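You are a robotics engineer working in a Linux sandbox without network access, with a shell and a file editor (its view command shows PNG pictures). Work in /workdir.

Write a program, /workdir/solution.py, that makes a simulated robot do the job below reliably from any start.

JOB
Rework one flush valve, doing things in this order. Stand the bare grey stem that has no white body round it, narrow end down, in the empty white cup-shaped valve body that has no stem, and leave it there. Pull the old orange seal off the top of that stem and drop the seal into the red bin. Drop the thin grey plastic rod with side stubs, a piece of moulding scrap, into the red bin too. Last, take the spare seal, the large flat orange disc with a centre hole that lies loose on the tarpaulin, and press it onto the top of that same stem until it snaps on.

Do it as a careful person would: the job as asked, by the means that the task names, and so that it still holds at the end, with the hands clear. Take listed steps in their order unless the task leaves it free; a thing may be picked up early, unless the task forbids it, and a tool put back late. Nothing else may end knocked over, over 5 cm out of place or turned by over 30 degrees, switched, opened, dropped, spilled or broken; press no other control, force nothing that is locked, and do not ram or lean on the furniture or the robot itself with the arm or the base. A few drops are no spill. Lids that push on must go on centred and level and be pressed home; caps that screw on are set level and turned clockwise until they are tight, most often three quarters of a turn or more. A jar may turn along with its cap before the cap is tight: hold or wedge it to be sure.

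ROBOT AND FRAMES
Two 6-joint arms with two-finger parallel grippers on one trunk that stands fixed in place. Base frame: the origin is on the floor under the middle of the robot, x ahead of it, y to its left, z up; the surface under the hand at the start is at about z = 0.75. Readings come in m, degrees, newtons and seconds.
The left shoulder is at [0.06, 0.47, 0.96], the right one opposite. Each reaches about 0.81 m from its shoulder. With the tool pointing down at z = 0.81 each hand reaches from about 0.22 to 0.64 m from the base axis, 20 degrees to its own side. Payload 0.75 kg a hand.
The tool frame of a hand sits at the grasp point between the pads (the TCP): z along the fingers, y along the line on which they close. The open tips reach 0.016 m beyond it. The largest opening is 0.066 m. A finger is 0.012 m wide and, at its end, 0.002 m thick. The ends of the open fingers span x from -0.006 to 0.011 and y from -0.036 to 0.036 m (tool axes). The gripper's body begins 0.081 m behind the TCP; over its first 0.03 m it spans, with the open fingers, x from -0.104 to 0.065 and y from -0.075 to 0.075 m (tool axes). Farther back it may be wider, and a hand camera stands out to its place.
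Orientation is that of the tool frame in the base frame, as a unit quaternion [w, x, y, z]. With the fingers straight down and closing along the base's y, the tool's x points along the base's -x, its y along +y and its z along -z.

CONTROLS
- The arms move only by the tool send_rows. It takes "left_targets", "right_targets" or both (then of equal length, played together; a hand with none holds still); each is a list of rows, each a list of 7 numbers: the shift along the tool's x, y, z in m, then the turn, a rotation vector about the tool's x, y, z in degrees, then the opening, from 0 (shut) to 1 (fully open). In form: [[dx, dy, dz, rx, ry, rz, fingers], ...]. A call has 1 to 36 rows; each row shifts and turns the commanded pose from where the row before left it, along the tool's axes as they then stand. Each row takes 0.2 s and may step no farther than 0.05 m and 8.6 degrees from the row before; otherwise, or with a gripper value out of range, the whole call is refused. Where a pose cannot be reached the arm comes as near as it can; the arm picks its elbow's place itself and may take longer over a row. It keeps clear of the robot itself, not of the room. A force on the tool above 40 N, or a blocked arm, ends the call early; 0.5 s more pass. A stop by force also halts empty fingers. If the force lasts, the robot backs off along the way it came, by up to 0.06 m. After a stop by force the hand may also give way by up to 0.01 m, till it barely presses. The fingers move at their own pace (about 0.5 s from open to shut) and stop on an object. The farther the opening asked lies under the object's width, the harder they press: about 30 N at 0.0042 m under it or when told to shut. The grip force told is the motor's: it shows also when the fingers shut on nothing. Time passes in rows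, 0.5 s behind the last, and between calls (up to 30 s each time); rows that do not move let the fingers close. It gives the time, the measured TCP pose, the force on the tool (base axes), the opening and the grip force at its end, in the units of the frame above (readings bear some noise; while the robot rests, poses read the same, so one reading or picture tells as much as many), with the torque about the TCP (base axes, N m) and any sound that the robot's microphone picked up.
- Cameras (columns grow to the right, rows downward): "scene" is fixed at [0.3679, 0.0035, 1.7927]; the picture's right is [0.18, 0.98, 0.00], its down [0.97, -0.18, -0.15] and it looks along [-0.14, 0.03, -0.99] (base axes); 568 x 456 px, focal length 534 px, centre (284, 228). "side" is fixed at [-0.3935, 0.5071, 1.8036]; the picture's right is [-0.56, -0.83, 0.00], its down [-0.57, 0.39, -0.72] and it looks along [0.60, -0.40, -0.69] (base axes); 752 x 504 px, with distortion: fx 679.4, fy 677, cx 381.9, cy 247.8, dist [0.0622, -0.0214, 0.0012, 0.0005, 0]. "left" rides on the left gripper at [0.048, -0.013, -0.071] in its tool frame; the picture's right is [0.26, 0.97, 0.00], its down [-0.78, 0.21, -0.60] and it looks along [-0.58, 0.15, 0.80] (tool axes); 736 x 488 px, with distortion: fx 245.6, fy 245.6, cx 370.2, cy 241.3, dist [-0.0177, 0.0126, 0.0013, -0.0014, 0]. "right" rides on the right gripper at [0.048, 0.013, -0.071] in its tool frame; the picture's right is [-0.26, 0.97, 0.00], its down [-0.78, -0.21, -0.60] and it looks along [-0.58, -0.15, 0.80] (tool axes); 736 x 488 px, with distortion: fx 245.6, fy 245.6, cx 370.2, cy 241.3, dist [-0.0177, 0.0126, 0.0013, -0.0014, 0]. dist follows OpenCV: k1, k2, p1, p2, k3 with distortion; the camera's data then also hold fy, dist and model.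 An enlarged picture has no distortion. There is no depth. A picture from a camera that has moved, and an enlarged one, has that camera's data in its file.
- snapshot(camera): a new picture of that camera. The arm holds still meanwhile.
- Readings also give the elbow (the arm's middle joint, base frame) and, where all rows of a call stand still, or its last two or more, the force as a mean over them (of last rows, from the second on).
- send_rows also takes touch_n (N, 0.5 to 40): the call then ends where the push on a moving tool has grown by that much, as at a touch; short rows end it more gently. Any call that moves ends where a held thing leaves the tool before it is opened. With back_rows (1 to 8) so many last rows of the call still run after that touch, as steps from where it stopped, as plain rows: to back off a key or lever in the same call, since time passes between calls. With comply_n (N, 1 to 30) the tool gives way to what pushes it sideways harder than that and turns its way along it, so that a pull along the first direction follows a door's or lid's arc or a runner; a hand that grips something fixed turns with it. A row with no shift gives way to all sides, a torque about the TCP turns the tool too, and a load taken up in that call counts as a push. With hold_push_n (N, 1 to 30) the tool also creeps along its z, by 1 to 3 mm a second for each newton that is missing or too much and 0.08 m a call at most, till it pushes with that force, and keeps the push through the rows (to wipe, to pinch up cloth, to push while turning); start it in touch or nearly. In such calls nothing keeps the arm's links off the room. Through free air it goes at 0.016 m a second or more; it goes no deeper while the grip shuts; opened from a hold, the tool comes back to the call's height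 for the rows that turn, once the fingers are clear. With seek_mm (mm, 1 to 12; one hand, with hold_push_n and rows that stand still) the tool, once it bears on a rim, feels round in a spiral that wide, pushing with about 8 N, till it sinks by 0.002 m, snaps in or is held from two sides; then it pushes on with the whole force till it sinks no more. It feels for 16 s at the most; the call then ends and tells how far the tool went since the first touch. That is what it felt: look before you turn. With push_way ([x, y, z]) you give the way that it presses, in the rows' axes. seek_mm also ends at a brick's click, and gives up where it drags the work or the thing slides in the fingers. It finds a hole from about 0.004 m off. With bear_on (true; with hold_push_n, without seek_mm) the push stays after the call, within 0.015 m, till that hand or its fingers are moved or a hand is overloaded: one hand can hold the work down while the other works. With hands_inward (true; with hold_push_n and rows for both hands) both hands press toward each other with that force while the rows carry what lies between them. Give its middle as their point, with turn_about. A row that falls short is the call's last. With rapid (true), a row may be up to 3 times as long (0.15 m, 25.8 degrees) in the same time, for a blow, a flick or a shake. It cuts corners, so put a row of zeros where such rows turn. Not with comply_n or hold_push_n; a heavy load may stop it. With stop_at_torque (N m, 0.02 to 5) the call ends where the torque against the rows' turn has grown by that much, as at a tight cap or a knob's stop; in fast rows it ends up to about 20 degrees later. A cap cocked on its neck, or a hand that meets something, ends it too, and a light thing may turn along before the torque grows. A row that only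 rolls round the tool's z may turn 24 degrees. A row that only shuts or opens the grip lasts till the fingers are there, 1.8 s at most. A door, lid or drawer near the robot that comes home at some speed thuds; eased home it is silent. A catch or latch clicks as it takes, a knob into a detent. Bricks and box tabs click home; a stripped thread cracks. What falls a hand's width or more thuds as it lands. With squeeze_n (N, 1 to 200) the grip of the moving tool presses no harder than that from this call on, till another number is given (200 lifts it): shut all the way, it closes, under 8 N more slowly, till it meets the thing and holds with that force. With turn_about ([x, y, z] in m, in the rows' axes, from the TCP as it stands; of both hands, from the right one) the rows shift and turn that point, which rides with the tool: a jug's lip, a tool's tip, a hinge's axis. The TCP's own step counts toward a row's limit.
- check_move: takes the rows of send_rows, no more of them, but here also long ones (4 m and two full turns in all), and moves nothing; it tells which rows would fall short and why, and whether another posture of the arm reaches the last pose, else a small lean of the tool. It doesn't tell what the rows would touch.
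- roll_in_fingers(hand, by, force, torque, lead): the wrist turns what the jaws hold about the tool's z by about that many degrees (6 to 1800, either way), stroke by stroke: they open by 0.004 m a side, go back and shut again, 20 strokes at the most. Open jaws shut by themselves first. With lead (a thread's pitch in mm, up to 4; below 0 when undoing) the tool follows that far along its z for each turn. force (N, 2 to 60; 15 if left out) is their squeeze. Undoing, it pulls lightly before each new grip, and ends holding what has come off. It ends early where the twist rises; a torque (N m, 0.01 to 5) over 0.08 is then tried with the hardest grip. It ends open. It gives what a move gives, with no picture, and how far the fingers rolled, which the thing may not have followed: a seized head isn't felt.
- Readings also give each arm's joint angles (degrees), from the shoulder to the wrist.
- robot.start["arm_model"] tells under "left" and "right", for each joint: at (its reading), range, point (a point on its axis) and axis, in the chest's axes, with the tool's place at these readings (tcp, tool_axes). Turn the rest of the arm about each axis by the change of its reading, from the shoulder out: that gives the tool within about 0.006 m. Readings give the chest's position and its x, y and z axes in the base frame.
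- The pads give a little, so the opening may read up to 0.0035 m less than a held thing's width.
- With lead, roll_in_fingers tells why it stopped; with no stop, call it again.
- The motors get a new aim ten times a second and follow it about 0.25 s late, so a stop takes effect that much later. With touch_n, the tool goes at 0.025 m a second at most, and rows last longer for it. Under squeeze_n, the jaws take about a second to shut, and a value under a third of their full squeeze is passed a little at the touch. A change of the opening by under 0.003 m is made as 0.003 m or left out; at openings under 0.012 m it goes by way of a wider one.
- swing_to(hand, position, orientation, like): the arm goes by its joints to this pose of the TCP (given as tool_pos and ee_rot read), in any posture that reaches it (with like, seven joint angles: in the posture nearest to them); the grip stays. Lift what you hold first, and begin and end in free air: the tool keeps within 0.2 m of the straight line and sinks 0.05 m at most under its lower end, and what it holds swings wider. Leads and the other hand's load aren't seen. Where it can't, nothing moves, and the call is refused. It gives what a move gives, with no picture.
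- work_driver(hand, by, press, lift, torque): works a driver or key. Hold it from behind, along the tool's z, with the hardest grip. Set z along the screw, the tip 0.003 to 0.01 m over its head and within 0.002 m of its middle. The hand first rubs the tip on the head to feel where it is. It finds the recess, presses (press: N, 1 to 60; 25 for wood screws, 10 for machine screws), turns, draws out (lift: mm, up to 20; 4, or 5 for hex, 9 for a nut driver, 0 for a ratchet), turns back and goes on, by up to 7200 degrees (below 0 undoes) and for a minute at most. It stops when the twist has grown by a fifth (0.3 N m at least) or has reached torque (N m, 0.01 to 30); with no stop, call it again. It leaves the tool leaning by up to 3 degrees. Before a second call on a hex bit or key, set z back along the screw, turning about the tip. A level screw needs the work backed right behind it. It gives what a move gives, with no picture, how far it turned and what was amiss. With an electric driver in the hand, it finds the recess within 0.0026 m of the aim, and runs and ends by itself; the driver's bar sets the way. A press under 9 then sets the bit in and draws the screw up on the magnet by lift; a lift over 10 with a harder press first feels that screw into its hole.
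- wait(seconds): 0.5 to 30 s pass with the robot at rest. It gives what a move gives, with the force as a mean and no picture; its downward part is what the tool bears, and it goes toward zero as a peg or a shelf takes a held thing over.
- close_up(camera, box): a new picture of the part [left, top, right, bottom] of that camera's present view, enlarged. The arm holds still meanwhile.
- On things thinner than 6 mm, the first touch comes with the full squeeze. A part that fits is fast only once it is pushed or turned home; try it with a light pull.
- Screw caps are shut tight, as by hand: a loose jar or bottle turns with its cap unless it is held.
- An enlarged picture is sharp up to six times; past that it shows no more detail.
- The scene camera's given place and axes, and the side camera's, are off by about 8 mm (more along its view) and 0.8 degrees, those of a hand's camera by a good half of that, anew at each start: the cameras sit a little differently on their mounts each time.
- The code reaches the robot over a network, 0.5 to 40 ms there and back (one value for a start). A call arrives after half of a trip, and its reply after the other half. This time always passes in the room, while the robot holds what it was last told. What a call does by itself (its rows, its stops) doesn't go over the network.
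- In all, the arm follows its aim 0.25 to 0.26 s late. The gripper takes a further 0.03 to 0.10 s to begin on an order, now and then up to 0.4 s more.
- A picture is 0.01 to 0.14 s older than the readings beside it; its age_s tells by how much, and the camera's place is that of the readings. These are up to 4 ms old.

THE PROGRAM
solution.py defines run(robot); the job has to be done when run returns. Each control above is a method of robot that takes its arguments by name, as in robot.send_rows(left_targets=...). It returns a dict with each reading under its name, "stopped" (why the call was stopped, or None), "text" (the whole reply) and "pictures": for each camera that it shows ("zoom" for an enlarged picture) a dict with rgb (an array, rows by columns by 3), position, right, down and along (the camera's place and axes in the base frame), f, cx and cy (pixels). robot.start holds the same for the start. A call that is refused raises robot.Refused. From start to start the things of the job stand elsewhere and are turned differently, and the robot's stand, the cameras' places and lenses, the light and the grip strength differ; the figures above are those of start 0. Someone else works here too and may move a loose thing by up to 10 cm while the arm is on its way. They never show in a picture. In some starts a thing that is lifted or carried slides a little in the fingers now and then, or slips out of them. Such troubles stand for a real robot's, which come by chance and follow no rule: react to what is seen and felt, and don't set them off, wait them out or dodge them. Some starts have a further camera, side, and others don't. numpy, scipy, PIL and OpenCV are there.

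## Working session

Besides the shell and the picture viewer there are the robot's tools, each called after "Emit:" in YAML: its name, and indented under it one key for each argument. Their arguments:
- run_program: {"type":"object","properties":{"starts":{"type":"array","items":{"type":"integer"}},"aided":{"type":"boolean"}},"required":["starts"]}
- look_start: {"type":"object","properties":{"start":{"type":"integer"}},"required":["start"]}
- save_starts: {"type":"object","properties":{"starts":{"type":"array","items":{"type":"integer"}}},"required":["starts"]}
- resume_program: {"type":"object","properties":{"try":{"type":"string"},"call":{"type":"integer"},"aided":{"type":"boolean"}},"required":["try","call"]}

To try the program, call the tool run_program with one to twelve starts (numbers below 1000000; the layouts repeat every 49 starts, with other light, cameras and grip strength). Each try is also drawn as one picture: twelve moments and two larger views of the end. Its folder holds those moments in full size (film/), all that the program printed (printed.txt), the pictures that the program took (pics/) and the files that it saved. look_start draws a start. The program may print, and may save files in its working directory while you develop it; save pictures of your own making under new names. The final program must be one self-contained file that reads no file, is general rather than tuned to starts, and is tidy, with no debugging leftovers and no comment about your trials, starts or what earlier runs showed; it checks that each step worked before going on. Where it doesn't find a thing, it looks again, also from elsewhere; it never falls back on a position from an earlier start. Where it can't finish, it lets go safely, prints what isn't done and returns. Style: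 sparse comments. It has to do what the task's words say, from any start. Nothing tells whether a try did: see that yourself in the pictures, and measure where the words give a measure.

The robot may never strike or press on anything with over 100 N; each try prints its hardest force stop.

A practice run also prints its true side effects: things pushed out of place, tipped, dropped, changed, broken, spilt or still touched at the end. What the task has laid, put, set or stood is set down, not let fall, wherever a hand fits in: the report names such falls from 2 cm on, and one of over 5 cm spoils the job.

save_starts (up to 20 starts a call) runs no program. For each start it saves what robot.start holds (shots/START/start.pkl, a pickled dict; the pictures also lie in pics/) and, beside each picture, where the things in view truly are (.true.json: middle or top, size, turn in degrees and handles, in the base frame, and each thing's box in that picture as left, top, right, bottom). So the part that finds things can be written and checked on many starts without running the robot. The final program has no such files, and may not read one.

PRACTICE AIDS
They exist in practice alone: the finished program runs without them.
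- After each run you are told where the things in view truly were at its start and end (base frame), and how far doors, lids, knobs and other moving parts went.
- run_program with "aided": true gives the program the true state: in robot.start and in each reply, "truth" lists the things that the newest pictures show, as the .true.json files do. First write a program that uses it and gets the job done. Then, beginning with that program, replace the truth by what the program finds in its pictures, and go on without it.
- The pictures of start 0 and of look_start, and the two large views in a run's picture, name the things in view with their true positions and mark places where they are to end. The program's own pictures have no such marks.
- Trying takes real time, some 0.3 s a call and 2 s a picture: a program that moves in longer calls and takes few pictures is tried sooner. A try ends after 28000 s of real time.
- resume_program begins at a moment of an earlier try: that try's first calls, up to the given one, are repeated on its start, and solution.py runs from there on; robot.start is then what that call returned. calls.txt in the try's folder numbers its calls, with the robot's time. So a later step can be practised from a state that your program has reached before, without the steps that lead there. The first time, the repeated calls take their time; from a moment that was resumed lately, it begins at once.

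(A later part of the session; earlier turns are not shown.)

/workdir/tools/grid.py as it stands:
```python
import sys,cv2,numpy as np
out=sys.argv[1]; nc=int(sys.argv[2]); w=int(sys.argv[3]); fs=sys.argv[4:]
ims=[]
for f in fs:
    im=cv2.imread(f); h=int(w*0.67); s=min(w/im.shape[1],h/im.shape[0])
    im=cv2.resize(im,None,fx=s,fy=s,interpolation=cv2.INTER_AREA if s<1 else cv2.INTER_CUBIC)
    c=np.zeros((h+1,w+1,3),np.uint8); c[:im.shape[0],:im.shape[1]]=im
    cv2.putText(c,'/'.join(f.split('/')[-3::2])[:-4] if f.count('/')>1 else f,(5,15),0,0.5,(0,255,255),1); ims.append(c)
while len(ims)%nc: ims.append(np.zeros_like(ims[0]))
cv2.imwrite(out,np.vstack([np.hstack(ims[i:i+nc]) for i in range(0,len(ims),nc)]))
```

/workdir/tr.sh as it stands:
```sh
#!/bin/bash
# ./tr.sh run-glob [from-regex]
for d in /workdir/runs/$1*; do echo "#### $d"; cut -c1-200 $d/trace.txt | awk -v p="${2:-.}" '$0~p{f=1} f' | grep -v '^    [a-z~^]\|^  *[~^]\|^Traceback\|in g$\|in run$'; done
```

Emit:
run_program:
  starts: [981,983,984,988,996,1000]

```text
start 981: the program ran to its end; ended at 507 s after 643 calls; force stops 0; side effects: none; picture: runs/030_start981/film.png
truly, at the start (base frame, m): pull-out valve stem middle [0.43, 0.13, 0.869], turned -90.0 degrees; take-apart flush valve middle [0.35, 0.27, 0.809], turned -90.0 degrees; orange seal middle [0.43, 0.13, 0.985], turned -90.0 degrees; reject bin middle [0.32, -0.12, 0.812], turned 0.0 degrees; plastic sprue middle [0.249, 0.179, 0.753], turned 6.0 degrees; rubber washer middle [0.507, -0.086, 0.778], turned 122.0 degrees; rubber washer middle [0.527, -0.063, 0.79], turned 25.0 degrees; rubber washer middle [0.514, -0.092, 0.778], turned 87.0 degrees; rubber washer middle [0.538, -0.054, 0.789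], turned 144.0 degrees; rubber washer middle [0.521, -0.102, 0.779], turned 82.0 degrees; rubber washer middle [0.527, -0.11, 0.779], turned -179.0 degrees; rubber washer middle [0.536, -0.123, 0.778], turned -121.0 degrees; rubber washer middle [0.589, -0.084, 0.806], turned -51.0 degrees; rubber washer middle [0.548, -0.133, 0.776], turned -64.0 degrees; rubber washer middle [0.562, -0.089, 0.774], turned -118.0 degrees; rubber washer middle [0.577, -0.1, 0.771], turned -98.0 degrees
truly, at the end (base frame, m): pull-out valve stem middle [0.35, 0.272, 0.869], turned -80.0 degrees; take-apart flush valve middle [0.349, 0.272, 0.809], turned -92.0 degrees; orange seal middle [0.306, -0.101, 0.756], turned -106.0 degrees; reject bin middle [0.32, -0.12, 0.812], turned 0.0 degrees; plastic sprue middle [0.281, -0.114, 0.761], turned 90.0 degrees; spare seal middle [0.35, 0.272, 0.985], turned -95.0 degrees; finished flush valve middle [0.428, 0.677, 0.809], turned -170.0 degrees; valve stem middle [0.423, 0.671, 0.807], slid to 0.0015 (shut 0.0, open -0.032)
truly, parts that move: valve stem slides from 0 (shut) to -32 (open) mm: 1.5 at the start, 0.4 to 1.5 on the way, 1.5 at the end
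Done.
Done.

start 983: the program ran to its end; ended at 857 s after 1129 calls; force stops 0; side effects: none; picture: runs/030_start983/film.png
truly, at the start (base frame, m): pull-out valve stem middle [0.43, 0.08, 0.869], turned -90.0 degrees; take-apart flush valve middle [0.35, 0.22, 0.809], turned -90.0 degrees; orange seal middle [0.43, 0.08, 0.985], turned -90.0 degrees; reject bin middle [0.32, -0.17, 0.812], turned 0.0 degrees; plastic sprue middle [0.252, 0.022, 0.753], turned -112.0 degrees; rubber washer middle [0.527, -0.113, 0.79], turned 25.0 degrees; rubber washer middle [0.507, -0.136, 0.778], turned 122.0 degrees; rubber washer middle [0.538, -0.104, 0.789], turned 144.0 degrees; rubber washer middle [0.514, -0.142, 0.778], turned 87.0 degrees; rubber washer middle [0.521, -0.152, 0.779], turned 82.0 degrees; rubber washer middle [0.527, -0.16, 0.779], turned -179.0 degrees; rubber washer middle [0.536, -0.173, 0.778], turned -121.0 degrees; rubber washer middle [0.589, -0.134, 0.806], turned -51.0 degrees; rubber washer middle [0.562, -0.139, 0.774], turned -118.0 degrees; rubber washer middle [0.548, -0.183, 0.776], turned -64.0 degrees; rubber washer middle [0.562, -0.101, 0.753], turned -99.0 degrees
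truly, at the end (base frame, m): 
truly, parts that move: valve stem slides from 0 (shut) to -32 (open) mm: 1.5 at the start, -7.3 to 1.5 on the way, 0.4 at the end
Trouble: the left arm stopped: stopped in row 8 (left hand): the held thing left the tool; the commanded pose is now the measured one.
Trouble: the spare seal does not snap on.
Trouble: the spare seal does not snap on.
Trouble: the peg is not seen under the seal.
Trouble: the peg is not seen under the seal.
Not done: pressing the spare seal on.
Not done: pressing the spare seal on.

start 984: the program ran to its end; ended at 271 s after 343 calls; force stops 0; side effects: none; picture: runs/030_start984/film.png
truly, at the start (base frame, m): pull-out valve stem middle [0.43, 0.13, 0.869], turned -90.0 degrees; take-apart flush valve middle [0.35, 0.27, 0.809], turned -90.0 degrees; orange seal middle [0.43, 0.13, 0.985], turned -90.0 degrees; reject bin middle [0.32, -0.12, 0.812], turned 0.0 degrees; plastic sprue middle [0.327, 0.143, 0.753], turned -32.0 degrees; rubber washer middle [0.507, -0.086, 0.778], turned 122.0 degrees; rubber washer middle [0.527, -0.063, 0.79], turned 25.0 degrees; rubber washer middle [0.514, -0.092, 0.778], turned 87.0 degrees; rubber washer middle [0.538, -0.055, 0.789], turned 144.0 degrees; rubber washer middle [0.521, -0.102, 0.779], turned 82.0 degrees; rubber washer middle [0.527, -0.111, 0.779], turned -179.0 degrees; rubber washer middle [0.536, -0.123, 0.778], turned -121.0 degrees; spare seal middle [0.5, 0.25, 0.752], turned -90.0 degrees; rubber washer middle [0.589, -0.084, 0.806], turned -51.0 degrees; rubber washer middle [0.548, -0.133, 0.776], turned -64.0 degrees; rubber washer middle [0.562, -0.089, 0.774], turned -118.0 degrees
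truly, at the end (base frame, m): pull-out valve stem middle [0.252, 0.293, 0.774], turned 167.0 degrees; take-apart flush valve middle [0.362, 0.268, 0.81], turned -90.0 degrees; orange seal middle [0.315, -0.095, 0.756], turned -98.0 degrees; reject bin middle [0.32, -0.12, 0.813], turned 0.0 degrees; plastic sprue middle [0.327, 0.143, 0.753], turned -32.0 degrees; finished flush valve middle [0.428, 0.677, 0.809], turned -170.0 degrees; valve stem middle [0.423, 0.671, 0.807], slid to 0.0015 (shut 0.0, open -0.032)
truly, parts that move: valve stem slides from 0 (shut) to -32 (open) mm: 1.5 at the start, 1.5 to 1.5 on the way, 1.5 at the end
Trouble: the stem does not stand in the cup.
Trouble: the stem does not stand in the cup.
Trouble: the stem does not stand in the cup.
Trouble: the stem does not stand in the cup.
Trouble: the stem does not stand in the cup.
Not done: sliding the valve back to its place; dropping the sprue into the bin; pressing the spare seal on.
Not done: sliding the valve back to its place; dropping the sprue into the bin; pressing the spare seal on.

start 988: the program ran to its end; ended at 466 s after 510 calls; force stops 0; side effects: spare seal is still touched; picture: runs/030_start988/film.png
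truly, at the start (base frame, m): pull-out valve stem middle [0.53, 0.08, 0.869], turned -90.0 degrees; take-apart flush valve middle [0.45, 0.22, 0.809], turned -90.0 degrees; orange seal middle [0.53, 0.08, 0.985], turned -90.0 degrees; reject bin middle [0.42, -0.17, 0.812], turned 0.0 degrees; plastic sprue middle [0.378, 0.021, 0.753], turned -100.0 degrees; spare seal middle [0.6, 0.2, 0.752], turned -90.0 degrees
truly, at the end (base frame, m): pull-out valve stem middle [0.444, 0.221, 0.869], turned -89.0 degrees; take-apart flush valve middle [0.445, 0.222, 0.809], turned -100.0 degrees; orange seal middle [0.441, -0.203, 0.756], turned -104.0 degrees; reject bin middle [0.42, -0.17, 0.812], turned 0.0 degrees; plastic sprue middle [0.447, -0.248, 0.76], turned 121.0 degrees; spare seal middle [0.528, 0.321, 1.057], turned -86.0 degrees; torn rubber washer middle [0.722, 0.488, 0.786], turned 17.0 degrees; valve base middle [0.722, 0.484, 0.785], turned 17.0 degrees; finished flush valve middle [0.528, 0.627, 0.809], turned -170.0 degrees; valve stem middle [0.523, 0.621, 0.807], slid to 0.0015 (shut 0.0, open -0.032); valve stem middle [0.717, 0.581, 0.816], slid to 0.0004 (shut 0.0, open -0.032); finished flush valve middle [0.717, 0.573, 0.813], turned 17.0 degrees; rubber washer middle [0.641, 0.607, 0.789], turned 146.0 degrees; valve base middle [0.639, 0.604, 0.789], turned 146.0 degrees; finished flush valve middle [0.806, 0.511, 0.816], turned -141.0 degrees; valve stem middle [0.802, 0.518, 0.819], slid to 0.0004 (shut 0.0, open -0.032)
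truly, parts that move: valve stem slides from 0 (shut) to -32 (open) mm: 1.5 at the start, 0.4 to 1.5 on the way, 0.4 at the end
Trouble: the left arm does not follow.
Trouble: the stem is not where it was.
Trouble: the stem is not where it was.
Trouble: the stem is not where it was.
Trouble: the stem is not where it was.
Trouble: the left arm does not follow.
Trouble: the left arm does not follow.
Trouble: the left arm does not follow.
Trouble: the left arm does not follow.
Trouble: the left arm does not follow.
Not done: pressing the spare seal on; taking the hands away.
Not done: pressing the spare seal on; taking the hands away.

start 996: the program ran to its end; ended at 477 s after 544 calls; force stops 0; side effects: none; picture: runs/030_start996/film.png
truly, at the start (base frame, m): pull-out valve stem middle [0.53, 0.08, 0.869], turned -90.0 degrees; take-apart flush valve middle [0.45, 0.22, 0.809], turned -90.0 degrees; orange seal middle [0.53, 0.08, 0.985], turned -90.0 degrees; reject bin middle [0.42, -0.17, 0.812], turned 0.0 degrees; plastic sprue middle [0.394, 0.119, 0.753], turned -121.0 degrees; spare seal middle [0.6, 0.2, 0.752], turned -90.0 degrees
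truly, at the end (base frame, m): pull-out valve stem middle [0.44, 0.221, 0.869], turned -86.0 degrees; take-apart flush valve middle [0.439, 0.221, 0.809], turned -97.0 degrees; orange seal middle [0.445, -0.152, 0.756], turned -99.0 degrees; reject bin middle [0.42, -0.17, 0.812], turned 0.0 degrees; plastic sprue middle [0.487, -0.103, 0.757], turned -65.0 degrees; finished flush valve middle [0.528, 0.627, 0.809], turned -170.0 degrees; valve stem middle [0.523, 0.621, 0.807], slid to 0.0015 (shut 0.0, open -0.032)
truly, parts that move: valve stem slides from 0 (shut) to -32 (open) mm: 1.5 at the start, 0.4 to 1.5 on the way, 1.5 at the end
Trouble: the stem has moved.
Trouble: the stem has moved.
Trouble: the stem has moved.
Trouble: the stem has moved.
Trouble: the stem has moved.
Not done: pressing the spare seal on.
Not done: pressing the spare seal on.

start 1000: the program ran to its end; ended at 325 s after 347 calls; force stops 0; side effects: none; picture: runs/030_start1000/film.png
truly, at the start (base frame, m): pull-out valve stem middle [0.48, 0.03, 0.869], turned -90.0 degrees; take-apart flush valve middle [0.4, 0.17, 0.809], turned -90.0 degrees; orange seal middle [0.48, 0.03, 0.985], turned -90.0 degrees; reject bin middle [0.37, -0.22, 0.812], turned 0.0 degrees; plastic sprue middle [0.378, 0.019, 0.753], turned -91.0 degrees; spare seal middle [0.55, 0.15, 0.752], turned -90.0 degrees; rubber washer middle [0.557, -0.186, 0.778], turned 122.0 degrees; rubber washer middle [0.577, -0.163, 0.79], turned 25.0 degrees; rubber washer middle [0.564, -0.192, 0.778], turned 87.0 degrees; rubber washer middle [0.588, -0.155, 0.789], turned 144.0 degrees
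truly, at the end (base frame, m): pull-out valve stem middle [0.399, 0.178, 0.869], turned -85.0 degrees; take-apart flush valve middle [0.4, 0.177, 0.809], turned -91.0 degrees; orange seal middle [0.392, -0.206, 0.756], turned -110.0 degrees; reject bin middle [0.37, -0.22, 0.812], turned 0.0 degrees; plastic sprue middle [0.401, -0.162, 0.76], turned -78.0 degrees; finished flush valve middle [0.478, 0.576, 0.809], turned -170.0 degrees; valve stem middle [0.473, 0.571, 0.807], slid to 0.0015 (shut 0.0, open -0.032); rubber washer middle [0.48, 0.694, 0.87], turned -111.0 degrees; valve base middle [0.483, 0.693, 0.872], turned -111.0 degrees; valve base middle [0.532, 0.647, 0.837], turned -170.0 degrees; spare seal middle [0.423, 0.584, 0.752], turned -8.0 degrees; valve stem middle [0.398, 0.735, 0.827], slid to -0.0022 (shut 0.0, open -0.032); finished flush valve middle [0.408, 0.731, 0.832], turned -111.0 degrees
truly, parts that move: valve stem slides from 0 (shut) to -32 (open) mm: 1.5 at the start, -2.3 to 1.5 on the way, -2.2 at the end
Trouble: the stem has moved.
Trouble: the stem has moved.
Trouble: the stem has moved.
Trouble: the stem has moved.
Trouble: the left arm stopped: stopped in row 4 (left hand): the held thing left the tool; the commanded pose is now the measured one.
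Not done: pressing the spare seal on.
Not done: pressing the spare seal on.
```

```bash
cd /workdir && ./tr.sh 030_start984 'swing' | grep -v glance | cut -c1-150 | sed -n 1,48p
```

```text
#### /workdir/runs/030_start984
 139.1 R swing [0.2239 0.0825 0.9752] [73.4, 21.7, 0.0, 113.2, -0.2, -36.4, 0.0]
 140.0 R locate SEAL_FROM_BELOW [0.2386 0.232  0.9835] d [-29.1   7.1  -1.7] n [-1.8  1. ] fit 0.65
 143.3 R track [0.2202 0.1597 0.953 ] err [ 1.4  0.4 -0.4] off [-0.2  3.7 10. ] F [ -3.5 -18.1   3.5]
 143.3 R locate SEAL_FROM_BELOW [0.2396 0.2307 0.9845] d [ 1.1 -1.3  1. ] n [-0.3 -0. ] fit 0.79
 146.5 R track [0.2273 0.1827 0.9464] err [ 0.2  0.4 -0.3] off [ 1.   3.5 10.4] F [ -5.  -18.3   4.6]
 146.5 R locate SEAL_FROM_BELOW [0.242  0.2289 0.984 ] d [ 2.3 -1.8 -0.5] n [0.3 0.2] fit 0.63
 147.5 R track [0.2325 0.1926 0.9423] err [ 0.2 -0.5 -0.6] off [ 0.8  3.9 11. ] F [ -6.1 -18.9   3.4]
 151.9 R track [0.2411 0.2255 0.9321] err [-0.2 -1.   0.1] off [ 2.   2.9 11.6] F [ -6.  -22.8   2.9]
 153.4 R fingers 0 0.0519 [0.2414 0.2249 0.9321] F [ -5.1 -14.7   3.6]
 154.2 L locate SEAL [0.265  0.226  0.9849] d [-2.7  1.1 -0.4] n [-1.   0.5] fit 0.97
 157.0 L track [0.2613 0.2304 1.0346] err [-0.7 -0.4  0.3] off [-0.8  1.9  1.8] F [  7.8 -10.1   5.6]
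 157.0 L locate SEAL [0.265  0.2263 0.9837] d [ 0.   0.3 -1.1] n [-0.5  1. ] fit 0.89
 162.6 L track [0.2639 0.2276 1.0108] err [-0.6 -0.2  0.7] off [ 1.1 -1.  -1.6] F [-7.3  9.7 -6.9]
 162.6 L locate SEAL [0.2649 0.2265 0.9844] d [-0.1  0.2  0.7] n [ 0.2 -0.2] fit 0.93
 166.3 L track [0.2668 0.2243 0.9849] err [-0.7  0.4  1.1] off [ 1.   0.5 -6.9] F [ 0.4 -1.8  8.8]
 167.8 L fingers 0 0.0542 [0.2667 0.2245 0.9852] F [-3.2  0.7  8.3]
 171.2   TEXT call 223 heard: pop
 174.1 L track [0.2671 0.2267 1.0174] err [ 0.2 -0.1 -0.6] off [-1.1 -0.5  9.6] F [  1.4   0.5 -10.5]
 178.0 R ease [0.2434 0.2286 0.9316] F [ 0.2 -2.3  5.6]
 179.5 R fingers 1 0.0659 [0.2433 0.2279 0.924 ] F [1.4 3.1 3.6]
 188.1 R swing [ 0.1689 -0.0623  1.0797] [76.2, -5.0, 0.0, 96.1, -2.7, 62.4, 1.2]
== pull_seal done at call 242, 191 s
 200.3   TEXT call 248 heard: thud
 200.3 L fingers 1 0.0659 [ 0.317  -0.0995  0.9366] F [-4.1 11.2  1.3]
== bin_seal done at call 251, 205 s
 207.9 L locate FLANGE [0.2712 0.2215 0.9611] d [ 3.4 -3.5 -1.1] n [ 2.1 -2.2] fit 0.96
 207.9 L locate CUP [0.274  0.2211 0.8679] d [ 2.9 -0.3  0.7] n [0. 0.] fit 0.38
 209.2 L locate FLANGE [0.2725 0.2255 0.9613] d [1.3 4.  0.2] n [-0.2  0.9] fit 0.94
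 215.0 L track [0.2682 0.2292 1.0111] err [ 0.1  0.2 -1. ] off [-1.   1.7 -3.7] F [-1.8  2.7  0.6]
 215.0 L locate FLANGE [0.2697 0.2258 0.9621] d [-2.8  0.3  0.8] n [ 0.1 -0.4] fit 0.95
 216.7 L track [0.2684 0.2269 0.9892] err [ 0.6 -0.6 -1. ] off [-2.4  1.4 -5.7] F [ 1.7 -1.6  7.2]
 216.7 L locate FLANGE [0.2688 0.2255 0.9612] d [-0.9 -0.3 -0.9] n [-0.  0.] fit 0.73
 220.4 L track [0.271  0.2235 0.9617] err [ 0.4 -0.4  0.1] off [-1.   1.6 -6.4] F [ 1.7 -1.3  8.4]
 221.9 L fingers 0 0.0554 [0.2715 0.2228 0.9614] F [ 0.2 -0.7  6.8]
 226.2 L track [0.2715 0.2228 0.9644] err [-0.3  0.5 -0.8] off [ 0.6 -2.2  4. ] F [-5.4  4.1 -6.3]
 241.0 L track [0.3614 0.2708 0.9636] err [-0.4  1.  -0.4] off [ 3.7 -1.9  0.1] F [-11.9   7.4  -2.3]
 243.9 L bear at [ 2.  -2.   0.9] free 4 F [ 3.7 -3.5 11. ] off [-3.1  2.6 -5.8]
 244.6 L ease [0.3629 0.27   0.961 ] F [-0.6 -0.3 -1.2]
 246.1 L fingers 1 0.0659 [0.3614 0.2714 0.9606] F [-1.6  1.6 -0.4]
 246.1 L locate FLANGE [0.3668 0.2737 0.9618] d [ 8.1 -0.3  1.4] n [0. 0.] fit 0.38
 252.0 L track [0.3649 0.2754 0.9606] err [-0.6 -0.3 -0.7] off [-1.2  2.2 -0.4] F [ 0.9 -1.9 -0.2]
 252.0 L locate FLANGE NONE [0.3668 0.2737 0.9618]
 256.0 L track [0.3612 0.278  0.9945] err [ 0.4 -1.1 -0.3] off [ 0.5 -0.4 11.4] F [ -0.2   1.7 -10.4]
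 256.0 L let go
 258.0 L locate FLANGE [0.3556 0.27   0.9362] d [ -5.8   1.1 -24.9] n [ 3.3 -2.6] fit 0.68
 258.0 L locate CUP NONE [0.3556 0.27   0.8422]
Trouble: the stem does not stand in the cup.
```

```bash
cd /workdir && for s in 988 996 1000; do ./tr.sh 030_start$s '== bin_sprue' | grep -v "SPARE\|glance" | cut -c1-150 | sed -n '1p;8,26p'; done
```

```text
#### /workdir/runs/030_start988
 403.0 L bear at [ 2.3 -0.   1. ] free 5.0 F [-22.1   8.7  11. ] off [ -2.9   3.  -11. ]
 406.7 L ease [0.6012 0.2093 0.7681] F [11.6 -5.5 -1.1]
 408.2 L fingers 0 0.0564 [0.6009 0.2097 0.7681] F [10.1 -3.8  0.3]
 408.2 L ease [0.6009 0.2097 0.7681] F [10.1 -3.8  0.3]
 411.5 L track [0.6009 0.2097 0.7981] err [ 2.3 -1.6  4.8] off [ 6.   2.3 21.7] F [24.6 -9.2 -5.6]
 420.8 L track [0.5694 0.2799 1.04  ] err [1.3 0.5 0.4] off [-2.   1.4 21.7] F [ 0.4 -2.1 -8.4]
 425.3 L locate SEAL [0.3115 0.4306 1.1264] d [-0.1 -1.2 -0.4] n [-24.8   4.6] fit 0.91
 428.1 L locate FLANGE [0.4429 0.2171 0.9684] d [-4.4 -2.7  5. ] n [ 1.4 -3.2] fit 0.57
 428.1 L locate SEAL [0.4621 0.299  1.0683] d [ 0.   0.1 -0.2] n [-6.1  5.2] fit 0.88
Trouble: the left arm does not follow.
 430.0 L ease [0.4677 0.2945 1.0794] F [-24.7  11.1 -13.2]
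 430.0 L recovered at call 480 load spare
 432.2 L locate SEAL [0.2279 0.4663 1.1052] d [-0.  -0.   0.4] n [-33.6   8. ] fit 0.89
 435.3 L locate FLANGE NONE [0.4473 0.2198 0.9635]
Trouble: the stem is not where it was.
 435.3 L ease [0.4293 0.3302 1.1051] F [-16.    5.4 -11.3]
 435.3 L recovered at call 485 load spare
 437.5 L locate SEAL [0.2288 0.4661 1.1075] d [-0.   0.   0.1] n [-33.6   8. ] fit 0.88
 440.6 L locate FLANGE NONE [0.4473 0.2198 0.9635]
#### /workdir/runs/030_start996
 363.1 L bear at [0.7 0.  0.9] free 4.9 F [-11.5   6.1  12.3] off [ -0.8  -2.2 -10.9]
 367.5 L ease [0.5994 0.198  0.7668] F [ 3.5 -1.1 -0.5]
 369.1 L fingers 0 0.0564 [0.5982 0.1981 0.7668] F [ 2.8 -2.   1. ]
 369.1 L ease [0.5982 0.1981 0.7668] F [ 2.8 -2.   1. ]
 372.4 L track [0.5982 0.1981 0.7968] err [ 0.7 -0.8  0.1] off [ 8.2 -1.4 26.5] F [-0.4 -1.1 -9.1]
 381.4 L track [0.5744 0.2927 1.04  ] err [ 0.8 -0.   1.6] off [-2.1  1.  21.5] F [ 1.7 -0.3 -7.2]
 384.2 L locate SEAL [0.3078 0.433  1.1272] d [-0.8 -1.   0. ] n [14.9 -2.8] fit 0.97
 387.4 L locate FLANGE [0.4394 0.2168 0.9636] d [-4.5 -1.   1.5] n [ 0.4 -2.2] fit 0.65
 387.4 L locate SEAL [0.4808 0.2794 1.0564] d [ 0.1 -0.  -0. ] n [0.1 2. ] fit 0.94
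 390.8 L track [0.4935 0.253  1.0307] err [-0.1 -0.  -0.2] off [-0.9 -1.9 -5.3] F [-3.8  3.3  1.1]
 390.8 L locate FLANGE NONE [0.4394 0.2168 0.9636]
Trouble: the stem has moved.
 390.8 L ease [0.4934 0.253  1.0305] F [-3.8  3.3  1.1]
 392.0 L recovered at call 454 load spare
 393.9 L locate SEAL [0.3046 0.4313 1.1273] d [-0.1 -0.   0.1] n [14.6 -2.5] fit 0.98
 397.2 L locate FLANGE [0.4399 0.2171 0.9636] d [-4.  -0.7  1.5] n [0.1 0.1] fit 0.71
 397.2 L locate SEAL [0.4792 0.2788 1.0566] d [ 0.1 -0.  -0. ] n [ 0.6 -0.6] fit 0.96
 400.5 L track [0.494  0.2534 1.0307] err [0.1 0.4 0.9] off [-0.2 -2.4 -7.1] F [1.  0.2 5.4]
 400.5 L locate FLANGE NONE [0.4399 0.2171 0.9636]
#### /workdir/runs/030_start1000
 256.4 L bear at [ 1.5 -0.2  0.4] free 5.3 F [-19.7  12.3  12.6] off [ -0.8   3.5 -12. ]
 260.8 L ease [0.5475 0.1452 0.7661] F [-14.4   8.1  -0.4]
 262.3 L fingers 0 0.0566 [0.5474 0.1452 0.766 ] F [-5.1  3.6 -0.1]
 262.3 L ease [0.5474 0.1452 0.766 ] F [-5.1  3.6 -0.1]
 265.7 L track [0.5474 0.1452 0.796 ] err [ 0.3  0.2 -0.5] off [ 4.4  0.9 20.6] F [15.4 -9.6 -8.3]
 276.1 L track [0.5569 0.3112 1.04  ] err [ 1.4 -0.2  2.8] off [-2.1  2.4 17.2] F [-2.3  0.7 -8.2]
 279.7 L locate SEAL [0.3071 0.4315 1.1266] d [-0.4 -0.9 -0.4] n [ 9.2 -1.3] fit 0.94
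 282.7 L locate FLANGE [0.3983 0.1705 0.9647] d [-3.5 -0.2  1.2] n [-0.3 -1.8] fit 0.76
 282.7 L locate SEAL [0.4451 0.226  1.0613] d [0.  0.  0.1] n [0.4 1.7] fit 0.96
 285.9 L track [0.4573 0.1986 1.0314] err [-0.5 -0.1 -1.2] off [ 1.2 -0.9 -5.9] F [-2.4  3.3  3.1]
 285.9 L locate FLANGE NONE [0.3983 0.1705 0.9647]
Trouble: the stem has moved.
 285.9 L ease [0.4568 0.1985 1.0302] F [-2.4  3.3  3.1]
 287.1 L recovered at call 306 load spare
 289.2 L locate SEAL [0.3061 0.4307 1.1263] d [-0.1 -0.  -0. ] n [ 9.1 -1.2] fit 0.94
 292.2 L locate FLANGE [0.3982 0.1705 0.9647] d [-3.6 -0.2  1.3] n [-0.1 -0. ] fit 0.80
 292.2 L locate SEAL [0.4441 0.227  1.0604] d [0.1 0.  0. ] n [0.3 0.1] fit 0.98
 295.4 L track [0.4572 0.1986 1.0315] err [-0.3  0.2 -1. ] off [ 0.8 -0.7 -6.3] F [-0.4  0.6  5.1]
 295.4 L locate FLANGE NONE [0.3982 0.1705 0.9647]
```

```bash
cd /workdir && cat > tools/callpic.py <<'E'
import sys,glob,os
def pics(run):
    """(time, path) for every picture call of a run"""
    fs=sorted(f for f in glob.glob(f'/workdir/runs/{run}/pics/*.png') if not os.path.basename(f).startswith('000'))
    fs.sort(key=lambda f:int(os.path.basename(f).split('_')[0]))
    ts=[float(l.split()[1]) for l in open(f'/workdir/runs/{run}/calls.txt') if l.split()[-1] in('close_up','snapshot')]
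    return list(zip(ts[-len(fs):],fs))
def at(run,t): return [f for tt,f in pics(run) if abs(tt-t)<.06]
if __name__=='__main__':
    out=[]
    for a in sys.argv[1:]:
        if '_' in a: run=a
        else: out+=at(run,float(a))
    print(*out)
E
python3 tools/grid.py v/g.png 4 390 $(python3 tools/callpic.py 030_start984 246.1 252.0 030_start996 387.4 390.8 030_start1000 285.9 030_start988 428.1)
```

```text
(no output)
```

View /workdir/v/g.png

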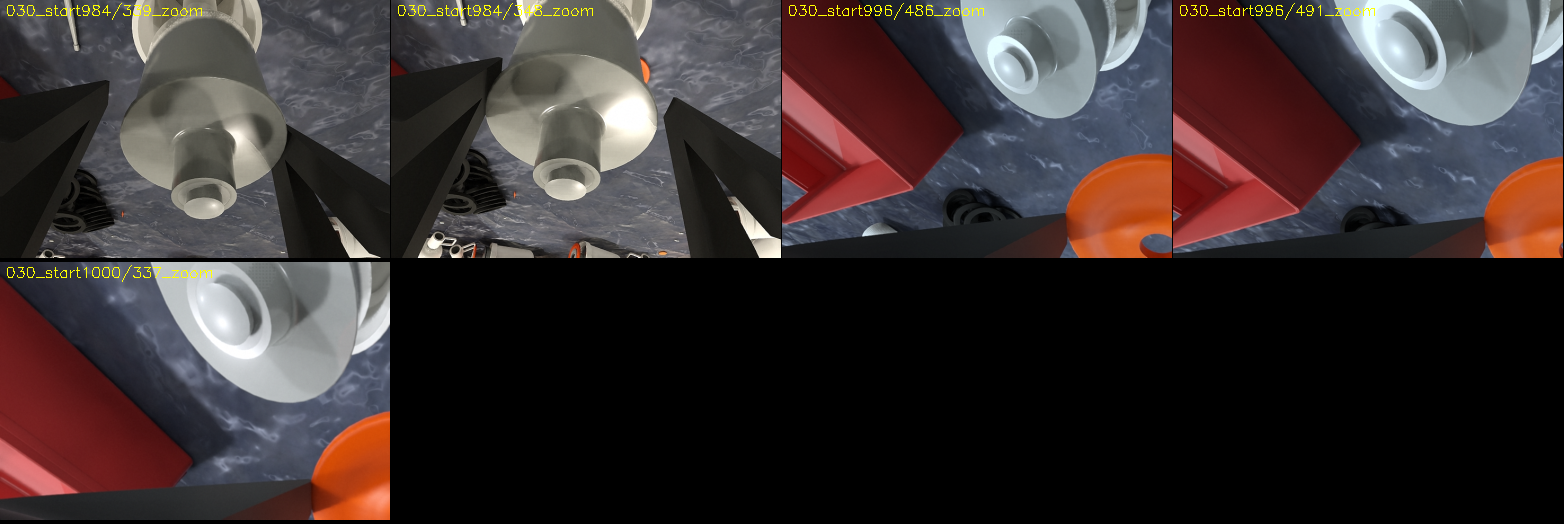

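```bash
cd /workdir && grep -B7 -A4 "left the tool" runs/030_start1000/trace.txt | cut -c1-190 | head -14; ./tr.sh 030_start983 '== bin_sprue' | grep -v "locate SPARE" | cut -c1-170 | sed -n 1,75p
```

```text
 315.1 L locate FLANGE NONE [0.3983 0.1706 0.9648]
Trouble: the stem has moved.
 316.1 L ease [0.4552 0.201  1.0312] F [-5.6  4.7 -0.1]
 317.1 L recovered at call 341 load spare
 319.2 L glance bare stem[0.4082 0.1787 0.962 ]
 319.2 L locate SEAL [0.3084 0.4312 1.1248] d [-0.  -0.  -0.1] n [ 9.1 -0.5] fit 0.88
 321.7   TEXT call 345 heard: thud
 321.7   TEXT call 345 stopped in row 4 (left hand): the held thing left the tool; the commanded pose is now the measured one
Trouble: the left arm stopped: stopped in row 4 (left hand): the held thing left the tool; the commanded pose is now the measured one.
 321.7 L ease [0.3551 0.3545 1.1188] F [ 0.4 -1.3  1.9]
 323.4 L fingers 1 0.0657 [0.3551 0.3546 1.1189] F [-1.9 -0.3 -2.3]
 323.4 L recovered at call 346 load None
Not done: pressing the spare seal on.
#### /workdir/runs/030_start983
== bin_sprue done at call 340, 286 s
 285.6 L glance spare[0.4956 0.1972 0.752 ]
 285.6 L glance bare stem[0.3418 0.2213 0.962 ]
 285.6 L grasp clear 0.027 cost 0.00 gap 0.066 z [ 0.  0. -1.] y [0.5305 0.8477 0.    ] entry [  0.  50. 274.]
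 295.2 L track [0.4981 0.2141 0.886 ] err [-0.2 -0.2 -0.6] off [-1.6  0.2 -7.6] F [ 4.1 -1.8  6.6]
 299.9 L track [0.5033 0.1967 0.8272] err [-0.5 -0.4 -0.5] off [ 3.5 -2.1 -2.6] F [-19.1  11.4   1.5]
 302.5 L track [0.503  0.1971 0.7966] err [-0.2 -0.6 -0.7] off [-2.1  2.1 -7.4] F [ 4.1 -3.2  5.4]
 304.0 L track [0.5028 0.1976 0.7824] err [-0.4 -0.6  0.3] off [-1.3  2.7 -8.2] F [ 6.1 -2.5  6. ]
 308.6 L bear at [0.9 0.  0.5] free 6.0 F [-15.4   8.2  13.2] off [ 1.1  0.4 -9.4]
 311.5 L ease [0.5028 0.198  0.767 ] F [-4.   2.  -0.7]
 313.0 L fingers 0 0.0561 [0.5029 0.198  0.767 ] F [-0.7 -0.3  0.3]
 313.0 L ease [0.5029 0.198  0.767 ] F [-0.7 -0.3  0.3]
 316.4 L track [0.5029 0.198  0.797 ] err [ 3.5 -2.3  3.6] off [ 3.8 -1.9 17.2] F [ 22.2 -13.6  -5.2]
 324.7 L track [0.4981 0.2456 1.04  ] err [ 1.3 -1.4  1.9] off [-0.5  1.7 16.2] F [ -5.4   2.5 -10.6]
 327.5   TEXT call 385 heard: thud, thud
 327.5   TEXT call 385 stopped in row 8 (left hand): the held thing left the tool; the commanded pose is now the measured one
Trouble: the left arm stopped: stopped in row 8 (left hand): the held thing left the tool; the commanded pose is now the measured one.
 327.5 L ease [0.3111 0.4326 1.1439] F [-0.3  1.  -0.2]
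 329.3 L fingers 1 0.0657 [0.3107 0.4324 1.144 ] F [-2.2 -0.7 -1.9]
 329.3 L recovered at call 386 load None
 330.0 L glance spare[0.2918 0.4298 0.752 ]
 330.0 L glance bare stem[0.3418 0.2213 0.962 ]
 330.0 L grasp clear 0.046 cost 0.00 gap 0.066 z [ 0.  0. -1.] y [0.1702 0.9854 0.    ] entry [  0.   0. 274.]
 337.9 L track [0.2947 0.4293 0.886 ] err [ 0.9 -0.3 -0.3] off [-3.   2.  -5.6] F [ 1.5 -1.5  8.3]
 341.9 L track [0.2997 0.4316 0.8276] err [-0.1  0.7  0. ] off [-3.9  1.6 -5.4] F [ 3.4 -1.7  8.2]
 344.3 L track [0.2987 0.432  0.7966] err [0.6 0.3 0.1] off [-4.6  1.5 -4.9] F [4.9 0.7 9.3]
 345.8 L track [0.2986 0.4321 0.7824] err [-0.1 -0.5  0.3] off [-4.2  1.7 -4.9] F [4.3 0.4 8.1]
 351.3 L bear at [ 0.8  0.4 -0.3] free 8.1 F [-3.2  1.9 23.6] off [-4.6  1.6 -7.1]
 352.2 L ease [0.2957 0.4323 0.7663] F [ 0.6 -0.9 -3.9]
 353.7 L fingers 0 0.0567 [0.2954 0.4323 0.7664] F [-0.2 -0.1  0.1]
 353.7 L ease [0.2954 0.4323 0.7664] F [-0.2 -0.1  0.1]
 356.6 L track [0.2954 0.4323 0.7964] err [-1.2  0.1 -0.2] off [-0.1  1.2  3.2] F [  8.3  -1.4 -11.2]
 364.7 L track [0.2947 0.4293 1.04  ] err [ 0.8  0.  -0.4] off [0.4 0.2 7.9] F [  1.9   0.7 -10.4]
 366.4 L glance bare stem[0.3418 0.2213 0.962 ]
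 366.4 L locate SEAL [0.3062 0.432  1.1283] d [-0.5 -0.2 -0.2] n [-6.4  1. ] fit 0.96
 369.0 L locate FLANGE [0.3422 0.2203 0.9651] d [-6.5  1.   0.9] n [ 0.2 -1.1] fit 0.95
 369.0 L locate SEAL [0.392  0.2757 1.059 ] d [ 0.1 -0.  -0.1] n [-0.3  1.1] fit 0.97
 371.9 L track [0.4006 0.249  1.0293] err [ 1.4 -0.   0.1] off [-1.3 -1.1 -5.8] F [ 2.8 -2.1  7.4]
 371.9 L locate FLANGE [0.3431 0.2224 0.9647] d [ 0.9  2.1 -0.4] n [-0.6  0.2] fit 0.83
 375.8 L track [0.3735 0.196  1.0209] err [-1.1  0.1 -2.7] off [ 0.3 -2.6  0.1] F [-13.5  13.   -7.3]
 375.8 L locate FLANGE [0.3455 0.2216 0.9634] d [ 2.4 -0.9 -1.3] n [0. 0.] fit 0.65
 379.2 L track [0.3457 0.2213 1.0116] err [-0.6  0.6  0.5] off [-2.7  1.8  8.9] F [ 14.2 -12.3   4.9]
 379.2 L locate SEAL [0.3449 0.2221 0.9979] d [-0. -0.  0.] n [-0.2 -0. ] fit 0.95
          peg [-0.3 -1.3 -9.7]
 385.9 L track [0.3449 0.2206 1.0086] err [-0.6 -0.5 -0.2] off [-2.   0.4 -2.7] F [ 1.2 -3.5  5.6]
 385.9 L locate SEAL [0.3441 0.2202 0.9942] d [ 0.  0. -0.] n [-0.3  0.4] fit 0.94
          peg [ 0.5  0.8 -6. ]
 388.2 L bear at [ 0.3 -0.7 -1.1] free 5.6 F [ 4.6 -6.3 14.9] off [-1.3  1.6 -4.8]
 388.2 L locate SEAL [0.345  0.2203 0.9903] d [ 0. -0. -0.] n [-0.1  0.1] fit 0.94
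          peg [ 0.5  0.1 -3.2]
 389.1 L    nudge [-0. -0. -2.] at [ 346.3  219.4 1004.7] F [ 9.4 -9.2 19.2]
 389.8 L    nudge [-0. -0. -2.] at [ 346.6  219.3 1004.7] F [10.6 -9.9 20.5]
 390.5 L    nudge [-0. -0. -2.] at [ 347.1  219.2 1004.6] F [ 9.4 -9.7 21.9]
 391.2 L    nudge [-0. -0. -2.] at [ 347.5  219.3 1004.3] F [10.4 -8.  24.5]
 392.0 L    nudge [-0. -0. -2.] at [ 348.2  218.9 1004.5] F [ 9.3 -9.3 26.3]
 392.7 L    nudge [-0. -0. -2.] at [ 348.3  219.1 1004.5] F [10.7 -9.3 28.8]
 393.4 L    nudge [-0. -0. -2.] at [ 348.7  218.8 1004.4] F [ 9.9 -9.7 30.5]
 394.1 L    nudge [-0. -0. -2.] at [ 349.6  218.  1004. ] F [10.4 -9.5 33.9]
 395.6 L ease [0.3454 0.2219 1.0043] F [-10.1   8.    3.3]
 404.3 L track [0.3449 0.2208 1.0075] err [-0.4  0.4 -1. ] off [-1.6  1.6 11.3] F [ 6.5 -6.5 -1.5]
 404.3 L locate SEAL [0.3441 0.2214 0.9923] d [ 0. -0.  0.] n [0.3 0.1] fit 0.95
          peg [ 1.5 -1.  -5.3]
 410.9 L bear at [-0.6  0.3  0.1] free 4 F [ 1.9 -2.1  7.4] off [-0.8  1.2 -4.8]
 410.9 L locate SEAL [0.3451 0.2208 0.9904] d [ 0.  0. -0.] n [-0.4  0.2] fit 0.95
          peg [ 0.4 -0.1 -3.2]
 411.8 L    nudge [-0. -0. -2.] at [ 345.3  220.4 1002.7] F [ 1.5 -2.3  7.4]
 412.5 L    nudge [-0. -0. -2.] at [ 345.   220.8 1001.2] F [ 2.3 -2.5  8.5]
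 413.2 L    nudge [-0. -0. -2.] at [ 346.   220.1 1000.3] F [ 2.3 -3.  12.6]
 414.0 L    nudge [-0. -0. -2.] at [ 346.7  219.3 1000.3] F [ 3.  -5.  15.6]
 414.7 L    nudge [-0. -0. -2.] at [ 346.9  219.1 1000.2] F [ 4.6 -5.3 18.9]
 415.4 L    nudge [-0. -0. -2.] at [ 347.5  218.2 1000.2] F [ 5.7 -7.4 21.8]
 416.1 L    nudge [-0. -0. -2.] at [ 347.7  218.  1000.1] F [ 9.7 -8.9 25.1]
 416.9 L    nudge [-0. -0. -2.] at [348.  217.5 999.8] F [ 9.9 -8.7 26.9]
 417.6 L    nudge [-0. -0. -2.] at [348.  217.3 999.7] F [10.5 -9.9 30.2]
```

```bash
cd /workdir && ./tr.sh 030_start983 ' 417.6 L' | grep -v "locate SPARE\|track\|ease" | awk '/nudge/{if(!p)f=$0; l=$0; p=1; next} {if(p){print "   push", substr(f,index(f,"at")), "->", substr(l,index(l,"at")); p=0} print}' | cut -c1-150 | sed -n 1,62p
```

```text
#### /workdir/runs/030_start983
   push at [348.  217.3 999.7] F [10.5 -9.9 30.2] -> at [348.8 216.5 999.7] F [ 9.8 -9.5 32.2]
 425.6 L locate SEAL [0.3462 0.2203 0.9931] d [-0.  -0.   0.1] n [ 0.9 -0.9] fit 0.95
          peg [-0.1  0.2 -6. ]
 430.1 L bear at [-0.1 -0.4 -4.1] free 4 F [ 13.5 -10.6   8.6] off [-2.6  2.7  3.7]
 430.1 L locate SEAL [0.3461 0.22   0.9863] d [ 0.  0. -0.] n [-0.5  0.5] fit 0.96
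          peg None
   push at [ 345.9  219.9 1000.3] F [ 11.9 -10.9  10.7] -> at [348.8 217.2 999.8] F [ 9.4 -8.9 31.2]
 448.5 L locate SEAL [0.3464 0.221  0.9929] d [-0.  -0.   0.2] n [ 2.5 -2.4] fit 0.95
          peg [-0.6  0.2 -5.7]
 458.9 L bear at [-0.3 -0.3 -4.4] free 4 F [-4.7  2.5 10.8] off [ 0.6  1.  -9.6]
 458.9 L locate SEAL [0.3456 0.2208 0.986 ] d [ 0.  0. -0.] n [-0.4  0.6] fit 0.97
          peg [ 0.4 -0.8  1.2]
   push at [346.3 221.1 999.8] F [-7.9  6.6  9.1] -> at [350.8 216.3 999.7] F [10.  -8.2 34.3]
 472.2 L locate SEAL [0.3456 0.2209 0.9935] d [-0.   0.   0.4] n [1. 0.] fit 0.97
          peg [ 1.   0.1 -6.3]
 482.1 L bear at [ 0.4  0.2 -4.1] free 4 F [-0.1  1.1 11.4] off [-1.8  0.5 -9.2]
 482.1 L locate SEAL [0.3471 0.2211 0.9863] d [-0. -0.  0.] n [-0.4  0.3] fit 0.95
          peg [ 0.7 -0.6  0.9]
 488.8 L locate SEAL [0.3468 0.2211 0.9925] d [-0.  0.  0.] n [ 0.1 -0.3] fit 0.96
          peg [ 0.6 -0.7 -5.3]
 491.2 L bear at [0.4 0.3 0.4] free 4 F [11.5 -9.3  7.3] off [-3.4  2.2  5.2]
 491.2 L locate SEAL [0.3478 0.2207 0.9907] d [ 0. -0. -0.] n [-0.2  0.1] fit 0.95
          peg [-0.5 -0.8 -3.2]
 497.1 L locate SEAL [0.3475 0.2199 0.9935] d [0. 0. 0.] n [-0.2  0.2] fit 0.96
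          peg [-0.5  0.7 -6. ]
 503.1 L bear at [-0.  -0.3 -4.5] free 4.9 F [ 1.6 -2.3  9.7] off [-1.8  1.2 -5.5]
 503.1 L locate SEAL [0.3471 0.2202 0.9863] d [-0. -0.  0.] n [-0.2  0.2] fit 0.97
          peg None
   push at [346.7 219.8 999.6] F [-0.7  1.  10.3] -> at [350.5 216.1 999.2] F [ 10.9 -10.1  33.5]
 522.2 L locate SEAL [0.3467 0.2206 0.9953] d [ 0.  -0.   0.2] n [ 0.7 -0.6] fit 0.96
          peg [ 0.6 -0.1 -7.8]
 525.3 L bear at [ 1.4 -1.2  0.1] free 4 F [ 12.8 -11.    9.5] off [-3.5  2.2  2.6]
 525.3 L locate SEAL [0.3489 0.2192 0.9909] d [ 0.  0. -0.] n [-0.2  0.3] fit 0.96
          peg [-1.   1.  -3.2]
 532.1 L locate SEAL [0.3478 0.2206 0.9934] d [-0. -0.  0.] n [-0.1  0.1] fit 0.96
          peg [-0.3 -0.3 -5.8]
 540.2 L bear at [ 1.5 -0.1 -4.4] free 4 F [ 2.7 -3.   9.9] off [-2.2  1.6 -5.8]
 540.2 L locate SEAL [0.3491 0.2201 0.9865] d [ 0. -0. -0.] n [-0.3  0.3] fit 0.96
          peg None
   push at [348.8 220.3 999.3] F [ 4.4 -3.7 13.9] -> at [352.3 215.9 999.2] F [ 10.3 -10.3  32. ]
 556.4 L locate SEAL [0.3479 0.2209 0.9947] d [-0.   0.   0.2] n [ 1.3 -1. ] fit 0.96
          peg [-0.2 -0.7 -7.1]
 562.3 L bear at [ 0.  -0.2 -4.7] free 4 F [ 11.7 -11.    8.6] off [-2.3  3.9  3. ]
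 562.3 L locate SEAL [0.3477 0.2199 0.9862] d [-0.  0.  0.] n [-0.1  0.5] fit 0.94
          peg [0.7 0.2 1.4]
   push at [346.8 220.6 999.3] F [ 10.7 -10.7   9.4] -> at [350.8 217.4 999. ] F [ 8.6 -9.4 31.2]
 575.5 L locate SEAL [0.3481 0.2204 0.9946] d [-0.   0.   0.2] n [ 2.8 -2.5] fit 0.93
          peg [ 0.4 -0.  -6.9]
 576.4 L bear at [ 2.7 -4.  -0.1] free 4 F [12.6 -9.3  9.5] off [-3.8  3.2  1.9]
 576.4 L locate SEAL [0.351  0.2166 0.9907] d [0. 0. 0.] n [ 1.2 -1.3] fit 0.91
          peg [-1.6  2.3 -3.1]
 580.1 L locate SEAL [0.3482 0.2209 0.9939] d [ 0. -0. -0.] n [-0.1 -0. ] fit 0.93
          peg [ 0.4  2.  -6.2]
 583.9 L bear at [0.4 0.7 0.2] free 4.1 F [11.3 -9.6  9.2] off [-3.9  3.6  0.8]
 583.9 L locate SEAL [0.349  0.2235 0.9911] d [-0.  0.  0.] n [-0.3  0.4] fit 0.93
          peg [ 0.4 -0.3 -3.2]
   push at [ 347.3  224.8 1003.8] F [12.  -9.8 11.7] -> at [ 350.3  221.9 1001.1] F [10.1 -9.7 32. ]
Trouble: the spare seal does not snap on.
 595.3 L recovered at call 764 load spare
 597.0 L glance bare stem[0.3451 0.221  0.962 ]
 597.0 L locate SEAL [0.3122 0.4294 1.1245] d [0.6 0.1 0.5] n [-11.    4.1] fit 0.92
```

```bash
cd /workdir && python3 tools/grid.py v/g.png 4 390 $(python3 tools/callpic.py 030_start983 295.2 302.5 337.9 344.3 379.2 430.1 458.9 482.1); grep -A12 "== bin_sprue" runs/030_start981/trace.txt | head -3 | cut -c1-150; grep -B8 -A3 "snap" runs/030_start981/trace.txt | cut -c1-150
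```

```text
== bin_sprue done at call 369, 310 s
 309.9 L glance spare[0.5003 0.2365 0.752 ]
 309.9 L glance bare stem[0.3452 0.265  0.962 ]
 488.8 L    nudge [-0. -0. -2.] at [ 349.   267.5 1005.8] F [ 5.5 -4.  16.7]
 489.5 L    nudge [-0. -0. -2.] at [ 349.6  266.5 1005.8] F [ 7.3 -6.2 19.9]
 490.3 L    nudge [-0. -0. -2.] at [ 349.7  266.5 1005.8] F [ 7.  -6.3 22.5]
 491.0 L    nudge [-0. -0. -2.] at [ 350.5  266.1 1005.6] F [ 6.6 -6.4 24.1]
 491.7 L    nudge [-0. -0. -2.] at [ 349.7  266.7 1001.9] F [ 4.6 -5.  20.8]
 492.4 L    nudge [-0. -0. -2.] at [ 350.1  266.3 1001.8] F [ 5.1 -4.9 23.2]
 493.2 L    nudge [-0. -0. -2.] at [ 350.5  265.6 1001.8] F [ 3.6 -4.1 24.1]
 493.9 L    nudge [-0. -0. -2.] at [ 351.6  265.2 1001.7] F [ 5.4 -5.4 27.6]
 494.6   TEXT call 629 heard: snap
 494.6 L    nudge [-0. -0. -2.] at [ 351.8  264.8 1000.9] F [ 5.1 -5.7 27.2]
 496.0 L ease [0.3473 0.2676 1.0007] F [-6.2  3.6  3.6]
 496.0 L ease [0.3473 0.2676 1.0007] F [-6.2  3.6  3.6]
```

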